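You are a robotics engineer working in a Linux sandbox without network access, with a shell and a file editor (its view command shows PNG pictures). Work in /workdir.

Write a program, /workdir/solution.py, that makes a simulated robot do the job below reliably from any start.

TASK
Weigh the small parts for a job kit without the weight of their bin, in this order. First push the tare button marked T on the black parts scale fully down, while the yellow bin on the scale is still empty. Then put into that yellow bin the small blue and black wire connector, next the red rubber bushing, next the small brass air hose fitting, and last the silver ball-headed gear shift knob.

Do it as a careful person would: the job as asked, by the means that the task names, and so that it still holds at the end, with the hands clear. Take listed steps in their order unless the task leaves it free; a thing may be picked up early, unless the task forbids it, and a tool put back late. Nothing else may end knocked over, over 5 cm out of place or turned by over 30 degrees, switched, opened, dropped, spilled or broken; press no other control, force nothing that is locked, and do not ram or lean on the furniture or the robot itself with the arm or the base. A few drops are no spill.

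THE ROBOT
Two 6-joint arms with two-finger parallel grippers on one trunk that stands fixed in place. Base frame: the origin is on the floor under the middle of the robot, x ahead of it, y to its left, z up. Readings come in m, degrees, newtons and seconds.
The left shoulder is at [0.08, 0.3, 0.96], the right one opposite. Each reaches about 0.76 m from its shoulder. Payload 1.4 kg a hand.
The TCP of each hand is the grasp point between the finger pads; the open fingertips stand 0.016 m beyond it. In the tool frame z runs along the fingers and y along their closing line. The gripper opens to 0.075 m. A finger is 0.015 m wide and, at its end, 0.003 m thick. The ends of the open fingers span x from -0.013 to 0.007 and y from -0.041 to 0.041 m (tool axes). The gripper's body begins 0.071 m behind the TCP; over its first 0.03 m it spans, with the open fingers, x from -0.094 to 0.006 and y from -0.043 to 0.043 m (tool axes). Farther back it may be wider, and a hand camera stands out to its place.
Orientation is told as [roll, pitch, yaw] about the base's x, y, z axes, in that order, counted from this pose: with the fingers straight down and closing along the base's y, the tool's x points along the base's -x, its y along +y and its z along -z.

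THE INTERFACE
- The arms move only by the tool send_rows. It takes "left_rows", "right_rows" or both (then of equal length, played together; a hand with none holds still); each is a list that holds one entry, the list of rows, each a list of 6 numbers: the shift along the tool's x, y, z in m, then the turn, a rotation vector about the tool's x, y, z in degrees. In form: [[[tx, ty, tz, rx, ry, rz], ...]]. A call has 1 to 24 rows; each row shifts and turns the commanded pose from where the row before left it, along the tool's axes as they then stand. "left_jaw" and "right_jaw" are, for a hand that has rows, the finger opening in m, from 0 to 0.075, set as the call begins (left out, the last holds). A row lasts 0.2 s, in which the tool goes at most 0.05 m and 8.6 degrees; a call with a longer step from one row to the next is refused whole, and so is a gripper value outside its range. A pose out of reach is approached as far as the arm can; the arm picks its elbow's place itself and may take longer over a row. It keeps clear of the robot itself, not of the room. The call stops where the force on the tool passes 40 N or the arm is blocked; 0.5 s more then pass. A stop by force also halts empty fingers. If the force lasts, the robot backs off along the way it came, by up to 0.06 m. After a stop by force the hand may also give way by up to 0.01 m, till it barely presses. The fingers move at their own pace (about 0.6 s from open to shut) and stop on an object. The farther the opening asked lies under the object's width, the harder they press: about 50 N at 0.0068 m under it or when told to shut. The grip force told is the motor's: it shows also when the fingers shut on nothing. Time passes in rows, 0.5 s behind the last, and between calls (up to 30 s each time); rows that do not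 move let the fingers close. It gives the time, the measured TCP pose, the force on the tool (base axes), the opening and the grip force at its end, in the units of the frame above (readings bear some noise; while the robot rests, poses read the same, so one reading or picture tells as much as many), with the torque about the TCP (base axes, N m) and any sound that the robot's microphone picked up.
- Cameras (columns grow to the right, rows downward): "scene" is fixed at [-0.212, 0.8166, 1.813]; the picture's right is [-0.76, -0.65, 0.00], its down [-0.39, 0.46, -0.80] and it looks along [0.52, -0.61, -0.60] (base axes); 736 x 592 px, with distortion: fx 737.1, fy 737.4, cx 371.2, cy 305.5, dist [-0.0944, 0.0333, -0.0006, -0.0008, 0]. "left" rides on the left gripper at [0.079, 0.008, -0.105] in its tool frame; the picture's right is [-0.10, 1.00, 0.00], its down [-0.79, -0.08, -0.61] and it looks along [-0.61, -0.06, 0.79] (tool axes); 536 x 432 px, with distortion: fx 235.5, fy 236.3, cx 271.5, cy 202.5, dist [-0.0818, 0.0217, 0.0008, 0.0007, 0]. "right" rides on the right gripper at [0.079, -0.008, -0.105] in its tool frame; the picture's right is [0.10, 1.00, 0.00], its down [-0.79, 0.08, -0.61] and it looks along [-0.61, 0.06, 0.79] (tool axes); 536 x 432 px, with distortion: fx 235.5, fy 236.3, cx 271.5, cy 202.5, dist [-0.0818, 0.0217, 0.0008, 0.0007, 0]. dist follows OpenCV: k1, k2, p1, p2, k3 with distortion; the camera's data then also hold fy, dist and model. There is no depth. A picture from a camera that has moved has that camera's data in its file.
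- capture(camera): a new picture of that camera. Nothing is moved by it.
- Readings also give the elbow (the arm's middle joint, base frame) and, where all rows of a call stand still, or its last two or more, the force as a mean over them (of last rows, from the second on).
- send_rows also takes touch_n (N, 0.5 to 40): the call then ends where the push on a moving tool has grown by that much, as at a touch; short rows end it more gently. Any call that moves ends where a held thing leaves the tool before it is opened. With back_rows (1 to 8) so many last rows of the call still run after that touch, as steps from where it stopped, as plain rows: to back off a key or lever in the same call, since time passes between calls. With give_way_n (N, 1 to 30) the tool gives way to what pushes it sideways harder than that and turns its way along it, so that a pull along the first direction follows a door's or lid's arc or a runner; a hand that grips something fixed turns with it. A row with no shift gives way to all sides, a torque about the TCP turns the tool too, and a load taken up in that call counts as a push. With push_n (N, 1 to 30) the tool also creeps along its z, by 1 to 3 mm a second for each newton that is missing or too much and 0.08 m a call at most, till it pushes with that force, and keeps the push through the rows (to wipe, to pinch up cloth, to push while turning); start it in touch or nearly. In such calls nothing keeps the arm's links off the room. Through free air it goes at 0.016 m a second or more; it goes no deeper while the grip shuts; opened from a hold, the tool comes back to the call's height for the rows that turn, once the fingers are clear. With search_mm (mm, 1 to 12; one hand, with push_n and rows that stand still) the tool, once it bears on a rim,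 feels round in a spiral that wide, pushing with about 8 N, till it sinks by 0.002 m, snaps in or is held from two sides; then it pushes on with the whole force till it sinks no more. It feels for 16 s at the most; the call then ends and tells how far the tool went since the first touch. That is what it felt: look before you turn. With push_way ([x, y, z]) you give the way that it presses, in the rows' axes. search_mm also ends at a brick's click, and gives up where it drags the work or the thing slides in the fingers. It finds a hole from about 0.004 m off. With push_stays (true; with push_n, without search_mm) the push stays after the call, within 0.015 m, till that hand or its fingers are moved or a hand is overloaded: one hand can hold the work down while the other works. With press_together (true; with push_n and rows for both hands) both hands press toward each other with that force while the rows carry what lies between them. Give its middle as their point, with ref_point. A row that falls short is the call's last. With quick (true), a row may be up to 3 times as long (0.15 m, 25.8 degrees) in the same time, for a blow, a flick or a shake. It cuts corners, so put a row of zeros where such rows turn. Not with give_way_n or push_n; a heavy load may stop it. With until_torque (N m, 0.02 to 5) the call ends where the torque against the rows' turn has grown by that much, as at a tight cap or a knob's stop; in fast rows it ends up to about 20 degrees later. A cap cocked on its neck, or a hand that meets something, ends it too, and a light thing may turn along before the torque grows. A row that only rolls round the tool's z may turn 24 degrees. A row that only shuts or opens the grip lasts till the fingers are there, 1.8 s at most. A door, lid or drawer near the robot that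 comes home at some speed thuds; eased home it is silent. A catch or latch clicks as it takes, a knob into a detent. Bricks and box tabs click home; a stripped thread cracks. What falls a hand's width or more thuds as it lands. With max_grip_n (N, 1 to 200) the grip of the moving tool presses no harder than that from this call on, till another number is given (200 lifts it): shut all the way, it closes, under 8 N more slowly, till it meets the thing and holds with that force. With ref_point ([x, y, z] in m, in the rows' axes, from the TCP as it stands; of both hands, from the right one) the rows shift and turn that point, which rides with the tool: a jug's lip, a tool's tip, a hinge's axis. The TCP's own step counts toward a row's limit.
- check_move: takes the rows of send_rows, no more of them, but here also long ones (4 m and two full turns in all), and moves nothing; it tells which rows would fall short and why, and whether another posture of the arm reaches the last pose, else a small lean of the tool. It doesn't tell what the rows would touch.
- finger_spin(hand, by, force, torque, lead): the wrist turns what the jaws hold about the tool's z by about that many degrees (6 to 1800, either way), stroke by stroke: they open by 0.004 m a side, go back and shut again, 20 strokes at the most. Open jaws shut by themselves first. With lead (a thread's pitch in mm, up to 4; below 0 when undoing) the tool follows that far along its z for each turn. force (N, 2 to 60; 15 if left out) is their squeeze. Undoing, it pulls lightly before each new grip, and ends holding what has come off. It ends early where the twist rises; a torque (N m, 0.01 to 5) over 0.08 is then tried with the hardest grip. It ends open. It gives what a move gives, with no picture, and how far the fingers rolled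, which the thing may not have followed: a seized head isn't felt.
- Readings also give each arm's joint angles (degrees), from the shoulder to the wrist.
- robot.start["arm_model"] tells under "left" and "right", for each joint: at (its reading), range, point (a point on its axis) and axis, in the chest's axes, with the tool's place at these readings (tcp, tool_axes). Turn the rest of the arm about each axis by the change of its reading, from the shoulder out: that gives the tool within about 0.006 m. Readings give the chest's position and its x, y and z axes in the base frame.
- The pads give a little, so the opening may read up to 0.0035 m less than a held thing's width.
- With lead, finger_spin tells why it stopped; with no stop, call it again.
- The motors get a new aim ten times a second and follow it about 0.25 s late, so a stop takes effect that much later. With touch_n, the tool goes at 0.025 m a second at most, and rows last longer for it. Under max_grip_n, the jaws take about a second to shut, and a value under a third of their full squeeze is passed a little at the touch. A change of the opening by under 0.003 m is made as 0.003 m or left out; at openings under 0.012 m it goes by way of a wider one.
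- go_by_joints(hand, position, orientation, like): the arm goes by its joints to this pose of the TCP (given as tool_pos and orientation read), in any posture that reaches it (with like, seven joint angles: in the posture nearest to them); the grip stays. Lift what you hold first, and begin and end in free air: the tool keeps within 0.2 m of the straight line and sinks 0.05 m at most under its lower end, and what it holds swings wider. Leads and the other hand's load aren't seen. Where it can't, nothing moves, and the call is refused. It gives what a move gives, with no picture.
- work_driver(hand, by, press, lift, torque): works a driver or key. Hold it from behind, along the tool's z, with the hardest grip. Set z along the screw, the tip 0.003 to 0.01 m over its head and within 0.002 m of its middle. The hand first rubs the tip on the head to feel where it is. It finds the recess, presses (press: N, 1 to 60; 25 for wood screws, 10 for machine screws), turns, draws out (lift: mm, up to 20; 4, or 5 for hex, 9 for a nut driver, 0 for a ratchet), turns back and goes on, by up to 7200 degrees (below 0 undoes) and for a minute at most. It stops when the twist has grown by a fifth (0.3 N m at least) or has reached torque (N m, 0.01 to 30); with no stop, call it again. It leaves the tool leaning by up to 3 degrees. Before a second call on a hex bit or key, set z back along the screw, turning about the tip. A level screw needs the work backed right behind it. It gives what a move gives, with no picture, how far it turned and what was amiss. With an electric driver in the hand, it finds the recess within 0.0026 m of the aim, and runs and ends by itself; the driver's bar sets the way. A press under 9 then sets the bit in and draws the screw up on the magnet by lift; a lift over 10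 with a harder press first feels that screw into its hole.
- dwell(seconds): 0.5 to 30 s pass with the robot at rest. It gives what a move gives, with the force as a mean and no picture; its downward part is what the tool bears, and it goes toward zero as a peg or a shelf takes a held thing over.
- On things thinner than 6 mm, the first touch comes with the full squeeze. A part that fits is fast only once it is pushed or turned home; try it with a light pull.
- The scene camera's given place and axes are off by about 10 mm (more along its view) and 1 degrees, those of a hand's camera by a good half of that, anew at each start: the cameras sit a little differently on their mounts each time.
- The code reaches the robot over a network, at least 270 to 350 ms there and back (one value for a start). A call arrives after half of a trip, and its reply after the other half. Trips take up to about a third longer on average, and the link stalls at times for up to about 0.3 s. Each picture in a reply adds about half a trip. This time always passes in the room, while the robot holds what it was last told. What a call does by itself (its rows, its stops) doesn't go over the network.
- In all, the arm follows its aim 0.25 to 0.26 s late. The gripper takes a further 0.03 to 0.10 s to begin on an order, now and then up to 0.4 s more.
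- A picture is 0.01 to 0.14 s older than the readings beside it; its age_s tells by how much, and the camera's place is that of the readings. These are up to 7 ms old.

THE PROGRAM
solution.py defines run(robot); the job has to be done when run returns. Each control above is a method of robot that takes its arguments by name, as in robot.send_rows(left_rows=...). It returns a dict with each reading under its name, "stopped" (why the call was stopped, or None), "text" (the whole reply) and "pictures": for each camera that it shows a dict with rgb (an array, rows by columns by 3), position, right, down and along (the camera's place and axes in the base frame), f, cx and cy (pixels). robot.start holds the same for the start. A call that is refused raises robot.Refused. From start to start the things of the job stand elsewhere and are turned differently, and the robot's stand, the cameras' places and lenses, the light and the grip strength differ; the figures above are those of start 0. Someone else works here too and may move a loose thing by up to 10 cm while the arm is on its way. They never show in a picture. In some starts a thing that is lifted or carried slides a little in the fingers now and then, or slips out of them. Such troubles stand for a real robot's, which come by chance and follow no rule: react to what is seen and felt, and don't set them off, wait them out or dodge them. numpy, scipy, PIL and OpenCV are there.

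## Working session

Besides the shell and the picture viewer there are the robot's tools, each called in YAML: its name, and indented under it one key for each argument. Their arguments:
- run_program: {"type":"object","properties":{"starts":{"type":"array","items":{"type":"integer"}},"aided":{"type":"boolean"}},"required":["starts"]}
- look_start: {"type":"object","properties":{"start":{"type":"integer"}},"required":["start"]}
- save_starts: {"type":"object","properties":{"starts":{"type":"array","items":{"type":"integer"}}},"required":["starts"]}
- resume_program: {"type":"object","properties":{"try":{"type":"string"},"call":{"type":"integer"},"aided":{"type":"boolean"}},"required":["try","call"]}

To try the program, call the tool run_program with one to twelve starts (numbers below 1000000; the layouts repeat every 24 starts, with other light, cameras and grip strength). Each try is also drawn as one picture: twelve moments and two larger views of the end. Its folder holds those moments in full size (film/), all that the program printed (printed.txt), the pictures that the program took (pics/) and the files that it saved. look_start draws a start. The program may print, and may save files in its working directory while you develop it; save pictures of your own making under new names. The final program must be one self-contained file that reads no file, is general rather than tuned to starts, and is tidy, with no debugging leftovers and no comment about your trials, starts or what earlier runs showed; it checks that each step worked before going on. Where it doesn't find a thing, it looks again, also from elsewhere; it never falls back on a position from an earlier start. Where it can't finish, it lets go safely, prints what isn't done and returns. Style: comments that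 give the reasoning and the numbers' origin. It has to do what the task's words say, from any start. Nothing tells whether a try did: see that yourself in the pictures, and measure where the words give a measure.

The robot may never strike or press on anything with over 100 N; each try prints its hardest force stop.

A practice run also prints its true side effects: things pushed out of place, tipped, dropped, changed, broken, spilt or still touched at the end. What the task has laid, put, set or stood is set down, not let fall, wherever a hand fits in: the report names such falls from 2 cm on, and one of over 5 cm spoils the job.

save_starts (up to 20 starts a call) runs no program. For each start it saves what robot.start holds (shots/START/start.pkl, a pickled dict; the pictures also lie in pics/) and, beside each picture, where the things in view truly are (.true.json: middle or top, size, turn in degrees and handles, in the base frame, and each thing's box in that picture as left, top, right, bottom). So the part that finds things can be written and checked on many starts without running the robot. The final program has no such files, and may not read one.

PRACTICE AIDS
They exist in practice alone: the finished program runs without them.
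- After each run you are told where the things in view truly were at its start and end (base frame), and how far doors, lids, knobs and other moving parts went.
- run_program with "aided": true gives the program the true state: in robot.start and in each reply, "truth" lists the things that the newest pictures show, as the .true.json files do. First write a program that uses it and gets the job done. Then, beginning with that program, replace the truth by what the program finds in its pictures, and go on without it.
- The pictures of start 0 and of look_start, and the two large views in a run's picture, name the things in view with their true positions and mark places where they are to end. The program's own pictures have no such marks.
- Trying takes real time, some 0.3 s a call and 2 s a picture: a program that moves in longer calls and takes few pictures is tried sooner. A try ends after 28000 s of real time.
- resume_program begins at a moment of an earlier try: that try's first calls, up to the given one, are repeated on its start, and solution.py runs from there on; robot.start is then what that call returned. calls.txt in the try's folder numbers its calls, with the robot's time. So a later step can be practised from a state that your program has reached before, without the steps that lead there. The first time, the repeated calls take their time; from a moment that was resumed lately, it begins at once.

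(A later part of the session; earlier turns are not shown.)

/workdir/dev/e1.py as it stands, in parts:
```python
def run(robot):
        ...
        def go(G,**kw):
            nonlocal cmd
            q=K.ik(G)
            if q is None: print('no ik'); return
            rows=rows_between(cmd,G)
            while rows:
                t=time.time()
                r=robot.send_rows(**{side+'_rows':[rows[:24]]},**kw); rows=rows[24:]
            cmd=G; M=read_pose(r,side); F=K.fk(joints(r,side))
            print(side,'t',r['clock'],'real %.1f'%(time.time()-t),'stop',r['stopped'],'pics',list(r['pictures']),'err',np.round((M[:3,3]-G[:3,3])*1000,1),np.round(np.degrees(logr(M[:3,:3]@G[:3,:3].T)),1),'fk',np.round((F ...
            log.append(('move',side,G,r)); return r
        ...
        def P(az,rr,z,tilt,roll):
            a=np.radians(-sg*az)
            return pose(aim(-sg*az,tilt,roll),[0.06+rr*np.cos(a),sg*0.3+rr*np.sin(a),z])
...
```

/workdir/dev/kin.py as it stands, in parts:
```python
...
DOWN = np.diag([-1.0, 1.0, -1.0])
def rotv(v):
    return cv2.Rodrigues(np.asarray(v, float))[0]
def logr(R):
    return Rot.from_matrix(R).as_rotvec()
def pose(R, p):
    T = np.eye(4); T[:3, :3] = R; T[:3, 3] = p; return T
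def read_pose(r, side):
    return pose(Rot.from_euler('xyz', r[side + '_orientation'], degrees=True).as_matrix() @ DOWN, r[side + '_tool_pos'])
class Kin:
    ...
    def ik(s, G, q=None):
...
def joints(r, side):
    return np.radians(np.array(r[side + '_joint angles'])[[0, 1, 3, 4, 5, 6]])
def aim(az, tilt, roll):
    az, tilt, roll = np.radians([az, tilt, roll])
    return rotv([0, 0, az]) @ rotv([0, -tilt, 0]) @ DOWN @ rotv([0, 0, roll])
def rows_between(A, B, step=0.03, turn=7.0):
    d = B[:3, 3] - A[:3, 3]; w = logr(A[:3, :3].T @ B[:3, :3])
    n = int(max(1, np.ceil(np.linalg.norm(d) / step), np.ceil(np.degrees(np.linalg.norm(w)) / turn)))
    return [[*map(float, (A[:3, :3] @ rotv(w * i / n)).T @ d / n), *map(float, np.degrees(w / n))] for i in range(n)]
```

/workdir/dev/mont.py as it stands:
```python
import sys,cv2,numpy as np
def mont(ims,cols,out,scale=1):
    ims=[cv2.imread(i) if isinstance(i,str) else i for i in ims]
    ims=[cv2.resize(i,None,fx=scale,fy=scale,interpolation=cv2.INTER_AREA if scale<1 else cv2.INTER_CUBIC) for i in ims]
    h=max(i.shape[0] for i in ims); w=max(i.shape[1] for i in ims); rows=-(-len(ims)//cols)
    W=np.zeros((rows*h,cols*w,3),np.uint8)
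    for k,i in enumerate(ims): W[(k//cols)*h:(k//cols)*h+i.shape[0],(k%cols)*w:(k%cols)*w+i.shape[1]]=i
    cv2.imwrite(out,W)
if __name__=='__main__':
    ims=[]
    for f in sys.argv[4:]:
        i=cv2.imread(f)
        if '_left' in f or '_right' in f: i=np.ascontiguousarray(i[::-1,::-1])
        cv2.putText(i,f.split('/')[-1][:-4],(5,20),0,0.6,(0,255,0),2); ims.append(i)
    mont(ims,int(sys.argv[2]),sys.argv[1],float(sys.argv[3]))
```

View /workdir/pics/a.png

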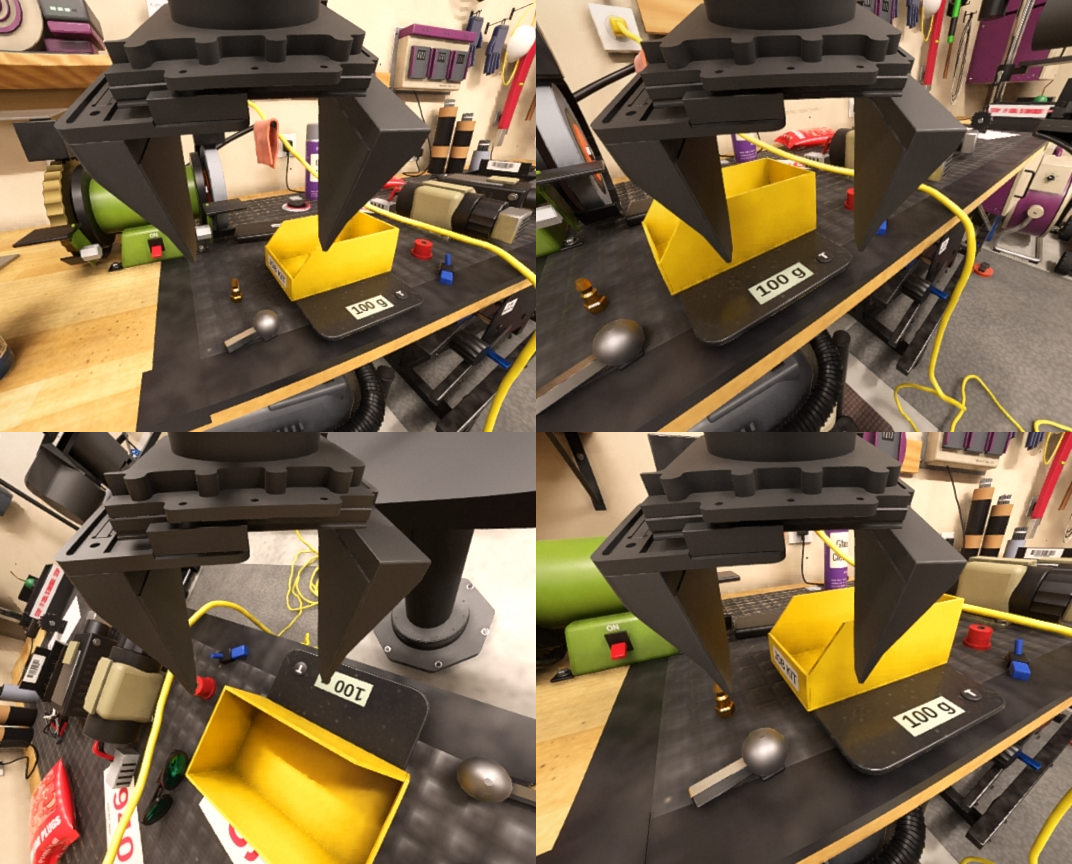

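View /workdir/pics/b.png

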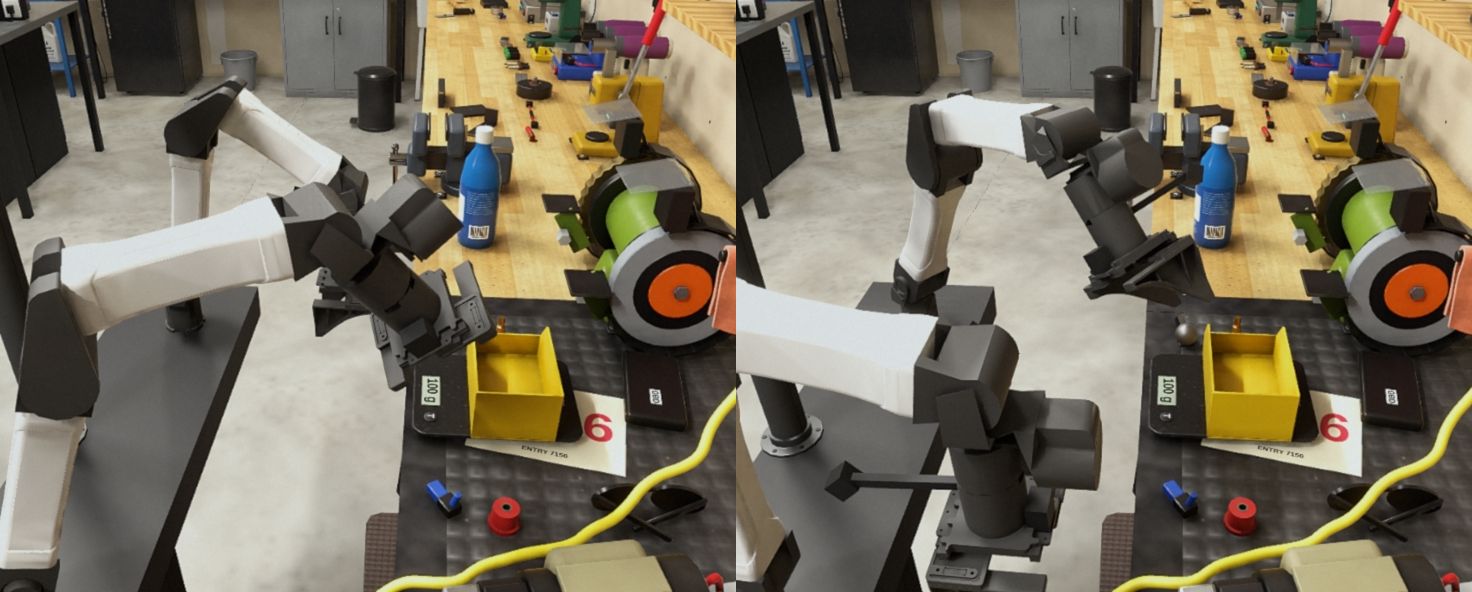

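```bash
cd /workdir; cat > dev/cam.py <<'E'
from kin import *
class Cam:
    def __init__(s,p):
        s.rgb=np.ascontiguousarray(p['rgb']); s.K=np.array([[p['f'],0,p['cx']],[0,p['fy'],p['cy']],[0,0,1.]]); s.D=np.array(p['dist'],float)
        s.T=pose(Rot.from_matrix(np.c_[p['right'],p['down'],p['along']]).as_matrix(),p['position'])
    def proj(s,X,T=None):
        T=s.T if T is None else T
        c=(np.asarray(X,float).reshape(-1,3)-T[:3,3])@T[:3,:3]
        return cv2.projectPoints(c,np.zeros(3),np.zeros(3),s.K,s.D)[0][:,0]
    def norm(s,uv):
        n=cv2.undistortPointsIter(np.asarray(uv,float).reshape(-1,1,2),s.K,s.D,None,None,(3,30,1e-9))[:,0]
        return np.c_[n,np.ones(len(n))]
E
cd dev; python3 - <<'E'
from cam import *
from mont import mont
L=pickle.load(open('../runs/004_start6/log.pkl','rb'))
caps=[l for l in L if l[0]=='cap']
print(caps[0][3]['truth'][:2], caps[0][3]['taken'])
ims=[]
for k in (2,5,19,28):
    l=caps[k]; c=Cam(l[3]['pictures'][l[1]]); im=c.rgb[:,:,::-1].copy()
    X=[[0.598+a*0.0525,0.04+b*0.09,z] for a in(-1,1) for b in (-1,1) for z in (0.948,1.023)]+[[0.494,-0.015,0.951],[0.511,-0.141,0.947],[0.58,-0.168,0.957],[0.6,0.196,0.949]]
    for u in c.proj(X): cv2.circle(im,tuple(np.round(u).astype(int)),2,(255,0,255),-1)
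    Tt=[m for m in L[:[id(x) for x in L].index(id(l))] if m[0]=='move'][-1][3]; Tt=read_pose(Tt,l[1])
    print((np.linalg.inv(Tt)@c.T).round(4)[:3])
    for u in c.proj([(Tt@[x,y,z,1])[:3] for x,y,z in [(0,0,0),(0,0.0375,0.016),(0,-0.0375,0.016)]]): cv2.circle(im,tuple(np.round(u).astype(int)),2,(0,255,0),-1)
    ims.append(np.ascontiguousarray(im[::-1,::-1][100:]))
mont(ims,2,'../pics/a.png',1.3)
E
```

```text
[{'name': 'parts scale tare button', 'centre': [0.494, -0.015, 0.949], 'handles': [[0.494, -0.015, 0.951]], 'moves': 'slides', 'axis': [0.0, 0.0, -1.0], 'now': -0.0, 'shut_open': [0.0, 0.002]}, {'name': 'wire connector', 'centre': [0.511, -0.141, 0.947], 'size': [0.051, 0.02, 0.033], 'yaw': -57.0, 'tilt': 0, 'foot_top_z': [0.93, 0.963]}] 
[[ 0.099  -0.7868 -0.6092  0.0798]
 [ 0.9951  0.0772  0.0619 -0.0076]
 [-0.0017 -0.6123  0.7906 -0.1047]]
[[ 0.0977 -0.7872 -0.6089  0.0788]
 [ 0.9952  0.0802  0.056  -0.0092]
 [ 0.0047 -0.6114  0.7913 -0.1037]]
[[-9.750e-02 -7.867e-01 -6.096e-01  7.870e-02]
 [ 9.952e-01 -7.760e-02 -5.900e-02  7.200e-03]
 [-9.000e-04 -6.124e-01  7.905e-01 -1.042e-01]]
[[-9.830e-02 -7.882e-01 -6.075e-01  7.890e-02]
 [ 9.952e-01 -7.750e-02 -6.040e-02  7.400e-03]
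 [ 6.000e-04 -6.105e-01  7.920e-01 -1.043e-01]]
```

View /workdir/pics/a.png

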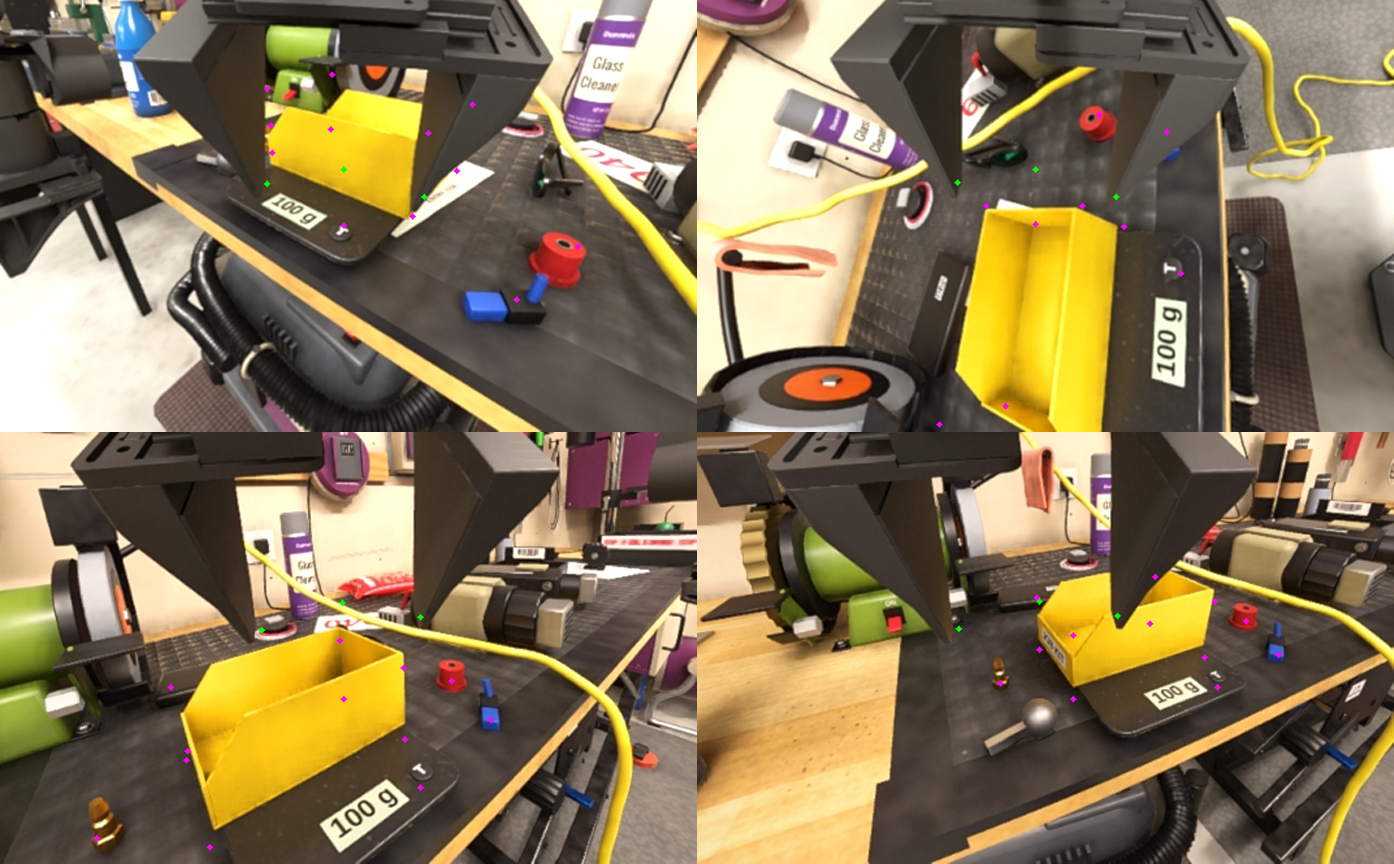

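```bash
cd /workdir/dev; cat > sfm.py <<'E'
# dev only: bundle adjustment of hand pictures, anchored on truth
from cam import *
from scipy.optimize import least_squares
import scipy.sparse as sp, scipy.sparse.linalg as spl, sys
def load(path):
    L=pickle.load(open(path,'rb')); V=[]; last={}
    for l in L:
        if l[0]=='move': last[l[1]]=l[3]
        if l[0]=='cap' and l[1]!='scene':
            c=Cam(l[3]['pictures'][l[1]]); c.side=l[1]; c.r=last[l[1]]; c.q=joints(c.r,c.side); V.append(c)
    return L[0][3],V
def handmask():
    m=np.full((432,536),255,np.uint8)
    cv2.fillPoly(m,[np.array([(185,150),(360,150),(500,290),(470,432),(80,432),(80,290)])],0); return m
def feats(V):
    S=cv2.SIFT_create(1500,contrastThreshold=0.02)
    for c in V:
        k,d=S.detectAndCompute(cv2.cvtColor(c.rgb,cv2.COLOR_RGB2GRAY),handmask())
        c.uv=np.array([p.pt for p in k])-0.25; c.d=np.sqrt(d/d.sum(1,keepdims=True)); c.n=c.norm(c.uv)
def tri(Ts,ns):
    A=np.zeros((3,3));b=np.zeros(3)
    for T,n in zip(Ts,ns):
        d=T[:3,:3]@n; d/=np.linalg.norm(d); M=np.eye(3)-np.outer(d,d); A+=M; b+=M@T[:3,3]
    return np.linalg.solve(A+1e-9*np.eye(3),b), np.linalg.eigvalsh(A)[0]
def ba(Ts,X,obs,fixed,prior,iters=30,sig0=30):
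    Ts=[T.copy() for T in Ts]; X=X.copy(); nc=len(Ts)
    ci=np.array([o[0] for o in obs]); pi=np.array([o[1] for o in obs]); n=np.array([o[2][:2] for o in obs]); N=len(obs)
    for it in range(iters):
        R=np.array([T[:3,:3] for T in Ts])[ci]; t=np.array([T[:3,3] for T in Ts])[ci]
        c=np.einsum('nij,ni->nj',R,X[pi]-t); z=np.maximum(c[:,2],0.03)
        r=(c[:,:2]/z[:,None]-n)*235
        Jc=np.zeros((N,2,3)); Jc[:,0,0]=Jc[:,1,1]=235/z; Jc[:,:,2]=-235*c[:,:2]/z[:,None]**2
        JX=Jc@R.transpose(0,2,1); Jw=np.cross(Jc,c[:,None,:])
        s=max(0.7,sig0*0.75**it); w=1/np.sqrt(1+(r**2).sum(1)/s**2)*(c[:,2]>0.03)
        J=np.concatenate([Jw,-JX,JX],2)*w[:,None,None]
        cols=np.concatenate([ci[:,None]*6+np.arange(6),nc*6+pi[:,None]*3+np.arange(3)],1)
        A=sp.csr_matrix((J.ravel(),(np.repeat(np.arange(2*N),9),np.repeat(cols[:,None],2,1).ravel())),shape=(2*N,nc*6+3*len(X)))
        lam=np.r_[np.tile([30,30,30,1e3,1e3,1e3],nc),np.repeat(np.where(fixed,1e8,300.),3)]
        g=A.T@(r*w[:,None]).ravel()
        g[:nc*6]+=lam[:nc*6]*np.concatenate([np.r_[logr(P[:3,:3].T@T[:3,:3]),T[:3,3]-P[:3,3]] for P,T in zip(prior,Ts)])
        d=-spl.spsolve((A.T@A+sp.diags(lam)).tocsc(),g)
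        for k in range(nc): Ts[k]=pose(Ts[k][:3,:3]@rotv(d[6*k:6*k+3]),Ts[k][:3,3]+d[6*k+3:6*k+6])
        X+=d[nc*6:].reshape(-1,3)
    return Ts,X,np.linalg.norm(r,axis=1),ci,pi
def tracks(V):
    par={}
    def find(a):
        while par.setdefault(a,a)!=a: a=par[a]
        return a
    bf=cv2.BFMatcher()
    for i in range(len(V)):
        for j in range(i):
            m=[(a.queryIdx,a.trainIdx) for a,b in bf.knnMatch(V[i].d,V[j].d,2) if a.distance<0.75*b.distance]
            if len(m)<15: continue
            m=np.array(m); E,ok=cv2.findEssentialMat(V[i].n[m[:,0],:2],V[j].n[m[:,1],:2],np.eye(3),cv2.RANSAC,0.999,1/235)
            if ok.sum()<12: continue
            for a,b in m[ok[:,0]>0]: par[find((i,a))]=find((j,b))
    G={}
    for a in par: G.setdefault(find(a),[]).append(a)
    return [g for g in G.values() if len({i for i,_ in g})==len(g)>1]
E
python3 - <<'E'
from sfm import *
from mont import mont
st,V=load('../runs/004_start6/log.pkl'); feats(V); G=tracks(V); print(len(G))
X=[];obs=[]
for g in G:
    x,e=tri([V[i].T for i,_ in g],[V[i].n[a] for i,a in g])
    if e<0.002: continue
    if any((x-V[i].T[:3,3])@V[i].T[:3,2]<0.05 for i,_ in g): continue
    obs+=[(i,len(X),V[i].n[a]) for i,a in g]; X.append(x)
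X=np.array(X); Ts,X,r,ci,pi=ba([v.T for v in V],X,obs,np.zeros(len(X),bool),[v.T for v in V],40)
print(len(X),np.median(r),[(int(((ci==k)&(r<1)).sum())) for k in range(len(V))])
for v,T in zip(V,Ts):
    M=read_pose(v.r,v.side); E=T@np.linalg.inv(v.T)
    print(v.side,np.degrees(v.q).round(0),'rot(base)',np.degrees(logr(E[:3,:3])).round(1),'rot(tool)',(M[:3,:3].T@np.degrees(logr(E[:3,:3]))).round(1),'tcp',(((E@M)[:3,3]-M[:3,3])*1000).round(1))
pickle.dump((Ts,X,obs,r),open('sfm6.pkl','wb'))
E
```

```text
2719
833 0.21858542105973758 [142, 150, 125, 153, 70, 77, 141, 0, 162, 92, 142, 153, 160, 152, 139, 89, 73, 117, 55, 0, 105, 53, 171, 159, 137, 148, 148, 155]
right [15. 12. 61. 76. 90.  0.] rot(base) [ 0.7 -1.6 -0.4] rot(tool) [ 0.  -1.8  0.4] tcp [-1.8 -1.9 11.7]
right [30. 12. 61. 76. 90. -0.] rot(base) [ 0.6 -1.1 -0.3] rot(tool) [ 0.2 -1.2  0.3] tcp [-2.5 -3.1  9. ]
right [33. 30. 52. 73. 90. -0.] rot(base) [ 0.4 -1.  -0.6] rot(tool) [ 0.4 -1.1  0.5] tcp [-0.4 -4.8  7.7]
right [30. 23. 52. 64. 90.  0.] rot(base) [ 0.6 -1.   0.2] rot(tool) [-0.1 -1.1 -0.2] tcp [-5.2 -1.3  6.5]
right [25. 26. 51. 62. 87. 56.] rot(base) [ 0.1 -0.5  0.3] rot(tool) [-0.5 -0.2 -0.3] tcp [-8.4  0.2  8.2]
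right [ 24.  23.  60.  58.  86. 105.] rot(base) [ 0.1 -0.1  0.2] rot(tool) [-0.   0.2 -0.2] tcp [-7.6  2.6 10.3]
right [30. 29. 44. 62. 90.  0.] rot(base) [ 0.6 -0.9  0. ] rot(tool) [-0.1 -1.1  0. ] tcp [-4.4 -3.5  5.9]
right [  36.   23.   60.   58.   94. -105.] rot(base) [ 0.  0. -0.] rot(tool) [ 0. -0.  0.] tcp [0. 0. 0.]
right [20. 23. 52. 63. 91.  0.] rot(base) [ 0.6 -1.3  0.2] rot(tool) [-0.2 -1.4 -0.1] tcp [-4.5 -0.8  9.5]
right [18. 33. 53. 69. 90.  0.] rot(base) [ 0.4 -1.5 -0.3] rot(tool) [ 0.2 -1.6  0.2] tcp [-1.2 -1.9 11.8]
right [15. 14. 60. 76. 90.  0.] rot(base) [ 0.6 -1.6 -0.2] rot(tool) [-0.  -1.7  0.2] tcp [-2.   0.  11.2]
right [15. 14. 60. 77. 90.  0.] rot(base) [ 0.6 -1.6 -0.2] rot(tool) [-0.  -1.7  0.3] tcp [-2.  -0.5 11.2]
right [15. 14. 60. 77. 90.  0.] rot(base) [ 0.6 -1.6 -0.2] rot(tool) [-0.  -1.7  0.2] tcp [-2.2 -0.3 11.3]
right [15. 14. 59. 77. 90.  0.] rot(base) [ 0.6 -1.6 -0.1] rot(tool) [-0.1 -1.7  0.2] tcp [-1.7 -0.1 11.4]
left [15. 13. 59. 77. 90.  0.] rot(base) [-0.2  1.8  1. ] rot(tool) [ 0.   1.7 -1.1] tcp [ 1.1  2.5 -9.7]
left [30. 13. 60. 77. 90.  0.] rot(base) [0.6 1.4 0.9] rot(tool) [-0.3  1.5 -0.8] tcp [ 3.1  3.1 -9.1]
left [33. 31. 52. 73. 90.  0.] rot(base) [0.8 1.3 0.8] rot(tool) [-0.4  1.5 -0.7] tcp [ 4.7  2.6 -7.3]
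left [30. 23. 52. 64. 90.  0.] rot(base) [0.7 1.6 0.7] rot(tool) [-0.4  1.7 -0.6] tcp [ 3.   1.4 -9.6]
left [ 35.  26.  52.  61.  94. -56.] rot(base) [0.9 1.3 0.9] rot(tool) [ 1.   1.4 -0.6] tcp [  1.5   4.8 -12.1]
left [  36.   23.   60.   57.   94. -105.] rot(base) [-0. -0. -0.] rot(tool) [-0.  0.  0.] tcp [ 0. -0.  0.]
left [30. 29. 45. 62. 90. -0.] rot(base) [0.8 1.6 0.7] rot(tool) [-0.4  1.8 -0.6] tcp [  3.1   1.7 -10. ]
left [ 24.  23.  60.  58.  87. 105.] rot(base) [ 4.7 -0.5  2.3] rot(tool) [-0.2 -5.1  1. ] tcp [  1.9  -3.5 -12.5]
left [20. 24. 51. 64. 90.  0.] rot(base) [0.1 2.  0.7] rot(tool) [-0.   1.9 -0.9] tcp [  2.    0.7 -10.1]
left [18. 34. 51. 69. 90. -0.] rot(base) [0.1 1.8 0.5] rot(tool) [ 0.2  1.8 -0.7] tcp [ 1.7 -0.9 -7.9]
left [15. 14. 60. 77. 90. -0.] rot(base) [-0.   1.9  0.6] rot(tool) [ 0.1  1.8 -0.8] tcp [  0.9   0.5 -10. ]
left [15. 13. 60. 76. 90. -0.] rot(base) [-0.   1.8  0.6] rot(tool) [ 0.1  1.8 -0.8] tcp [  0.9   0.5 -10.3]
left [15. 13. 60. 76. 90. -0.] rot(base) [-0.1  1.9  0.7] rot(tool) [ 0.2  1.8 -0.9] tcp [  1.    0.7 -10.2]
left [15. 13. 60. 76. 90. -0.] rot(base) [-0.1  1.9  0.7] rot(tool) [ 0.2  1.8 -0.9] tcp [  1.1   0.8 -10.2]
```

```bash
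cd /workdir/dev
python3 - <<'E'
from mont import *
R='../runs/004_start6/pics/'
ims=[]
for n in ('018_right','034_right'):
    i=cv2.imread(R+n+'.png')[150:350,90:450]
    i=(255*(i/255.)**0.55).astype(np.uint8); i=cv2.resize(i,None,fx=3.5,fy=3.5,interpolation=cv2.INTER_CUBIC)
    for u in range(100,450,20): cv2.putText(i,str(u),(int((u-90+.5)*3.5)-12,12),0,0.4,(255,0,255)); cv2.line(i,(int((u-90+.5)*3.5),14),(int((u-90+.5)*3.5),24),(255,0,255))
    for v in range(160,350,20): cv2.putText(i,str(v)+'-',(0,int((v-150+.5)*3.5)+4),0,0.4,(255,0,255))
    ims.append(i)
mont(ims,1,'../pics/a.png',0.9)
E
```

```text
(no output)
```

View /workdir/pics/a.png

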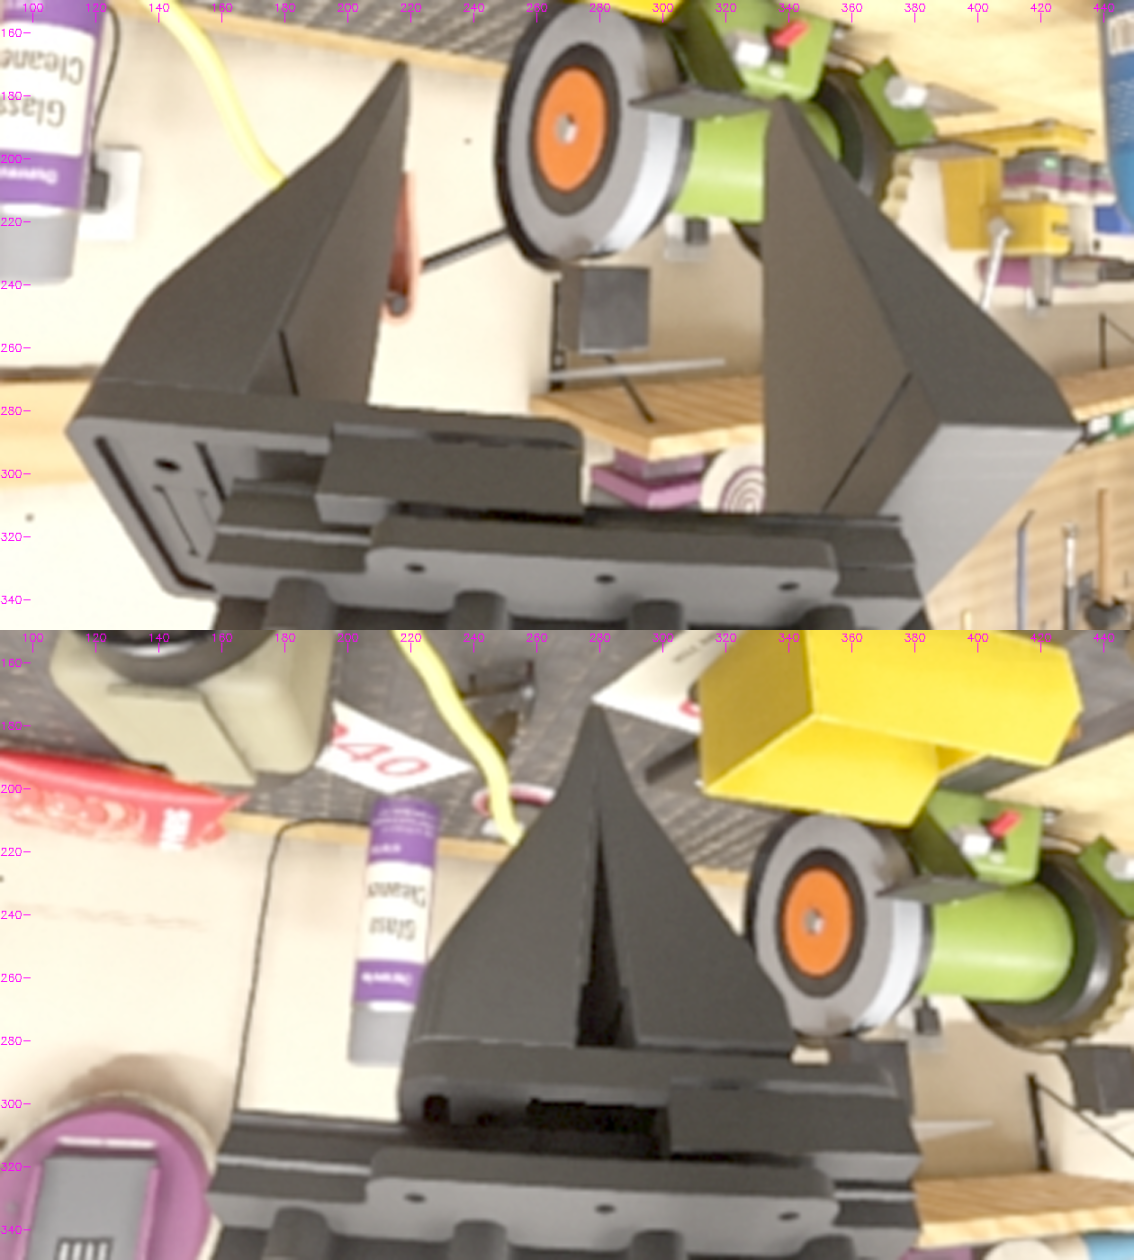

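```bash
cd /workdir/dev; cat > g1.py <<'E'
from sfm import *
from mont import mont
from scipy.ndimage import map_coordinates
st,V=load('../runs/004_start6/log.pkl'); Ts,X,obs,r=pickle.load(open('sfm6.pkl','rb'))
c=V[6]; M=np.linalg.inv(read_pose(c.r,'right'))@c.T
for nm,a,b,sg in [('tipA',(217,168),(277.5,173.5),-1),('cornA',(111,287),(216,293),-1),('kinkA',(138,243),(232,248),-1),('k2A',(196,194),(267,199),-1),('tipB',(337,181),(280,173.5),1),('cornB',(432,286),(343,285),1),('kinkB',(425,272),(336,268),1),('innerB',(388,284),(292,281),1)]:
    M2=M.copy(); M2[1,3]+=sg*0.0375
    print(nm,(tri([M,M2],c.norm([a,b]))[0]*1000).round(1))
def verts(hf,yc):
    a,b,h=0.0525,0.09,0.075
    return np.array([[s*a,y,z] for s in(-1,1) for y,z in[(-b,0),(b,0),(b,hf),(yc,h),(-b,h)]])
def yellow(rgb):
    h=cv2.cvtColor(rgb,cv2.COLOR_RGB2HSV); return ((h[...,0]>17)&(h[...,0]<33)&(h[...,1]>150)&(h[...,2]>110)).astype(np.uint8)
use=[1,3,4,5,6,8,12,17,20,22,26]
C=[]
for k in use:
    m=cv2.morphologyEx(yellow(V[k].rgb),cv2.MORPH_OPEN,np.ones((3,3))); cs=cv2.findContours(m,0,1)[0]; cn=max(cs,key=cv2.contourArea)[:,0]
    C.append(cn[::3].astype(float))
def W(p): return (verts(p[5],p[6])*p[4])@rotv(p[7:9].tolist()+[p[3]]).T+p[:3]
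def res(p):
    o=[]
    for k,cn in zip(use,C):
        H=cv2.convexHull(V[k].proj(W(p),Ts[k]).astype(np.float32))
        o+=[cv2.pointPolygonTest(H,tuple(u),True)-0.5 for u in cn]
    return o
p=np.array([0.598,0.04,0.948,0,1,0.04,0.05,0,0])
for fs in (5,1,0.5): p=least_squares(lambda x:res(x-1),p+1,loss='cauchy',f_scale=fs,diff_step=1e-4).x-1
print(p.round(4),np.median(np.abs(res(p))))
R=rotv(p[7:9].tolist()+[p[3]])
Tw=[pose(R.T@T[:3,:3],R.T@(T[:3,3]-p[:3])/p[4]+[0.598,0.04,0.948]) for T in Ts]
pickle.dump((Tw,(X-p[:3])@R/p[4]+[0.598,0.04,0.948]),open('Tw6.pkl','wb'))
def rect(k,o,ex,ey,xr,yr,res=0.0004):
    xs=np.arange(*xr,res); ys=np.arange(*yr,res); P=np.array(o)+xs[None,:,None]*np.array(ex)+ys[:,None,None]*np.array(ey)
    u=V[k].proj(P,Tw[k]).reshape(len(ys),len(xs),2).astype(np.float32)
    im=cv2.remap(V[k].rgb[:,:,::-1].copy(),u,None,cv2.INTER_CUBIC)
    for x in np.arange(np.ceil(xr[0]*100),xr[1]*100):
        for y in np.arange(np.ceil(yr[0]*100),yr[1]*100):
            cv2.circle(im,(round((x/100-xr[0])/res),round((y/100-yr[0])/res)),2 if x%5==0 and y%5==0 else 1,(255,0,255) if x and y else (0,255,0),-1)
    return im
o=[0.598,0.04,0.948]
mont([rect(17,[0.598-0.0525,0.04,0.948],[0,-1,0],[0,0,-1],(-0.12,0.12),(-0.09,0.02)),rect(3,[0.598-0.0525,0.04,0.948],[0,-1,0],[0,0,-1],(-0.12,0.12),(-0.09,0.02)),rect(5,o,[0,-1,0],[-1,0,0],(-0.12,0.12),(0.04,0.16)),rect(17,o,[0,-1,0],[-1,0,0],(-0.12,0.12),(0.04,0.16))],2,'../pics/a.png')
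E
python3 g1.py
```

```text
tipA [  5.8 -34.4  22.2]
cornA [  2.5 -57.8 -59.2]
kinkA [  7.3 -54.2 -42. ]
k2A [  5.2 -40.5  -4.6]
tipB [ 3.5 42.4 24.4]
cornB [  4.5  64.3 -53.6]
kinkB [  8.2  61.5 -49.1]
innerB [  5.9  44.3 -54.1]
[ 0.6005  0.0411  0.9473  0.0133  0.9975  0.0344  0.0542 -0.0231 -0.0234] 0.4876728054505767
```

View /workdir/pics/a.png

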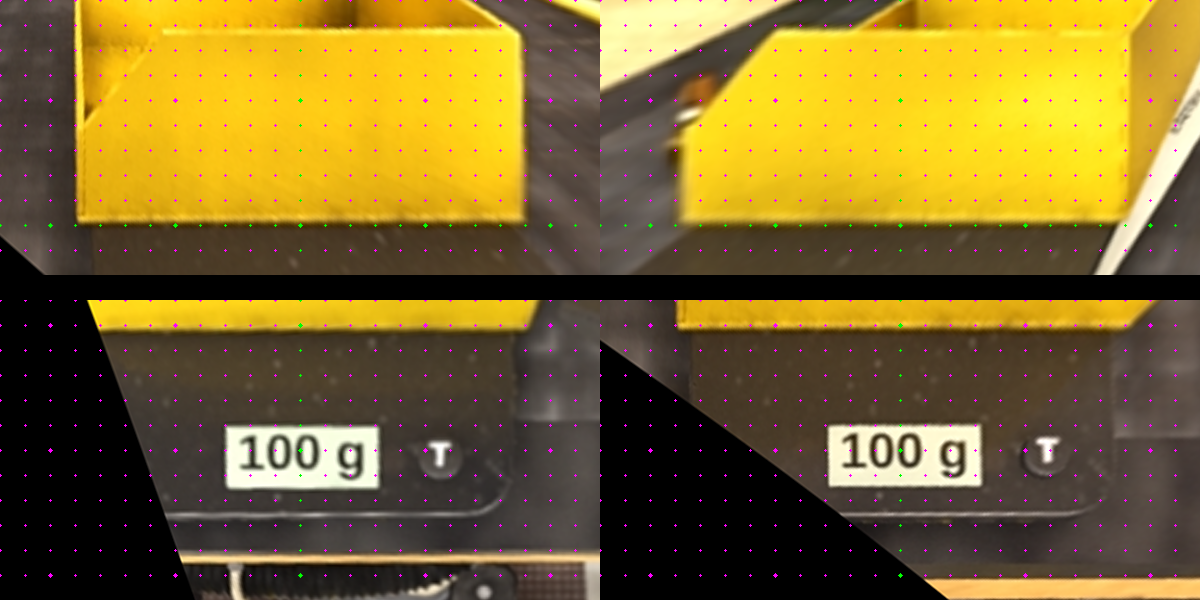

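```bash
cd /workdir
cat > dev/e2.py <<'E'
def run(robot):
    log=[('start',None,None,robot.start)]
    tr={t['name']:t for t in robot.start['truth']}; B=np.array(tr['parts bin']['centre'])
    S={'right':-1,'left':1}; K={s:Kin(robot.start,s) for s in S}; cmd={s:read_pose(robot.start,s) for s in S}
    def go(G,jaw=None):
        rows={s:rows_between(cmd[s],G[s],0.04,8.4) for s in G}; n=max(map(len,rows.values()))
        for s in G:
            if K[s].ik(G[s]) is None: print('no ik',s,G[s][:3,3])
        rows={s:v+[[0]*6]*(n-len(v)) for s,v in rows.items()}
        for i in range(0,n,24):
            r=robot.send_rows(**{s+'_rows':[v[i:i+24]] for s,v in rows.items()},**({} if jaw is None else {s+'_jaw':jaw for s in G}))
            if r['stopped']: print(r['stopped'])
        for s in G: cmd[s]=G[s]; log.append(('move',s,G[s],r))
    def cap(*cs):
        for c in cs: log.append(('cap',c,None,robot.capture(camera=c)))
    def P(s,daz,rr,z,tilt,roll):
        a=np.arctan2(B[1]-S[s]*0.3,B[0]-0.06)+np.radians(S[s]*daz)
        return pose(aim(np.degrees(a),tilt,roll*S[s]),[0.06+rr*np.cos(a),S[s]*0.3+rr*np.sin(a),z])
    go({s:pose(DOWN,[0.30,S[s]*0.3,1.0]) for s in S})
    park={s:pose(aim(0,62,0),[0.40,S[s]*0.3,1.22]) for s in S}
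    go(park); cap(*S); go(park,0.03); cap(*S)
    look={s:P(s,10,0.36,1.13,33,0) for s in S}
    go(look,0.075); cap(*S)
    for s in S:
        for a in [(5,0.42,1.04,22,0),(3,0.50,1.09,42,0),(3,0.55,1.10,50,50),(5,0.52,1.12,40,105),(3,0.58,1.10,58,0),(3,0.50,1.10,40,-55),(0,0.55,1.12,45,-105)]:
            go({s:P(s,*a)}); cap(s)
        go({s:look[s]})
    pickle.dump(log,open('log.pkl','wb'))
E
cat dev/kin.py dev/e2.py > solution.py
```

```text
(no output)
```

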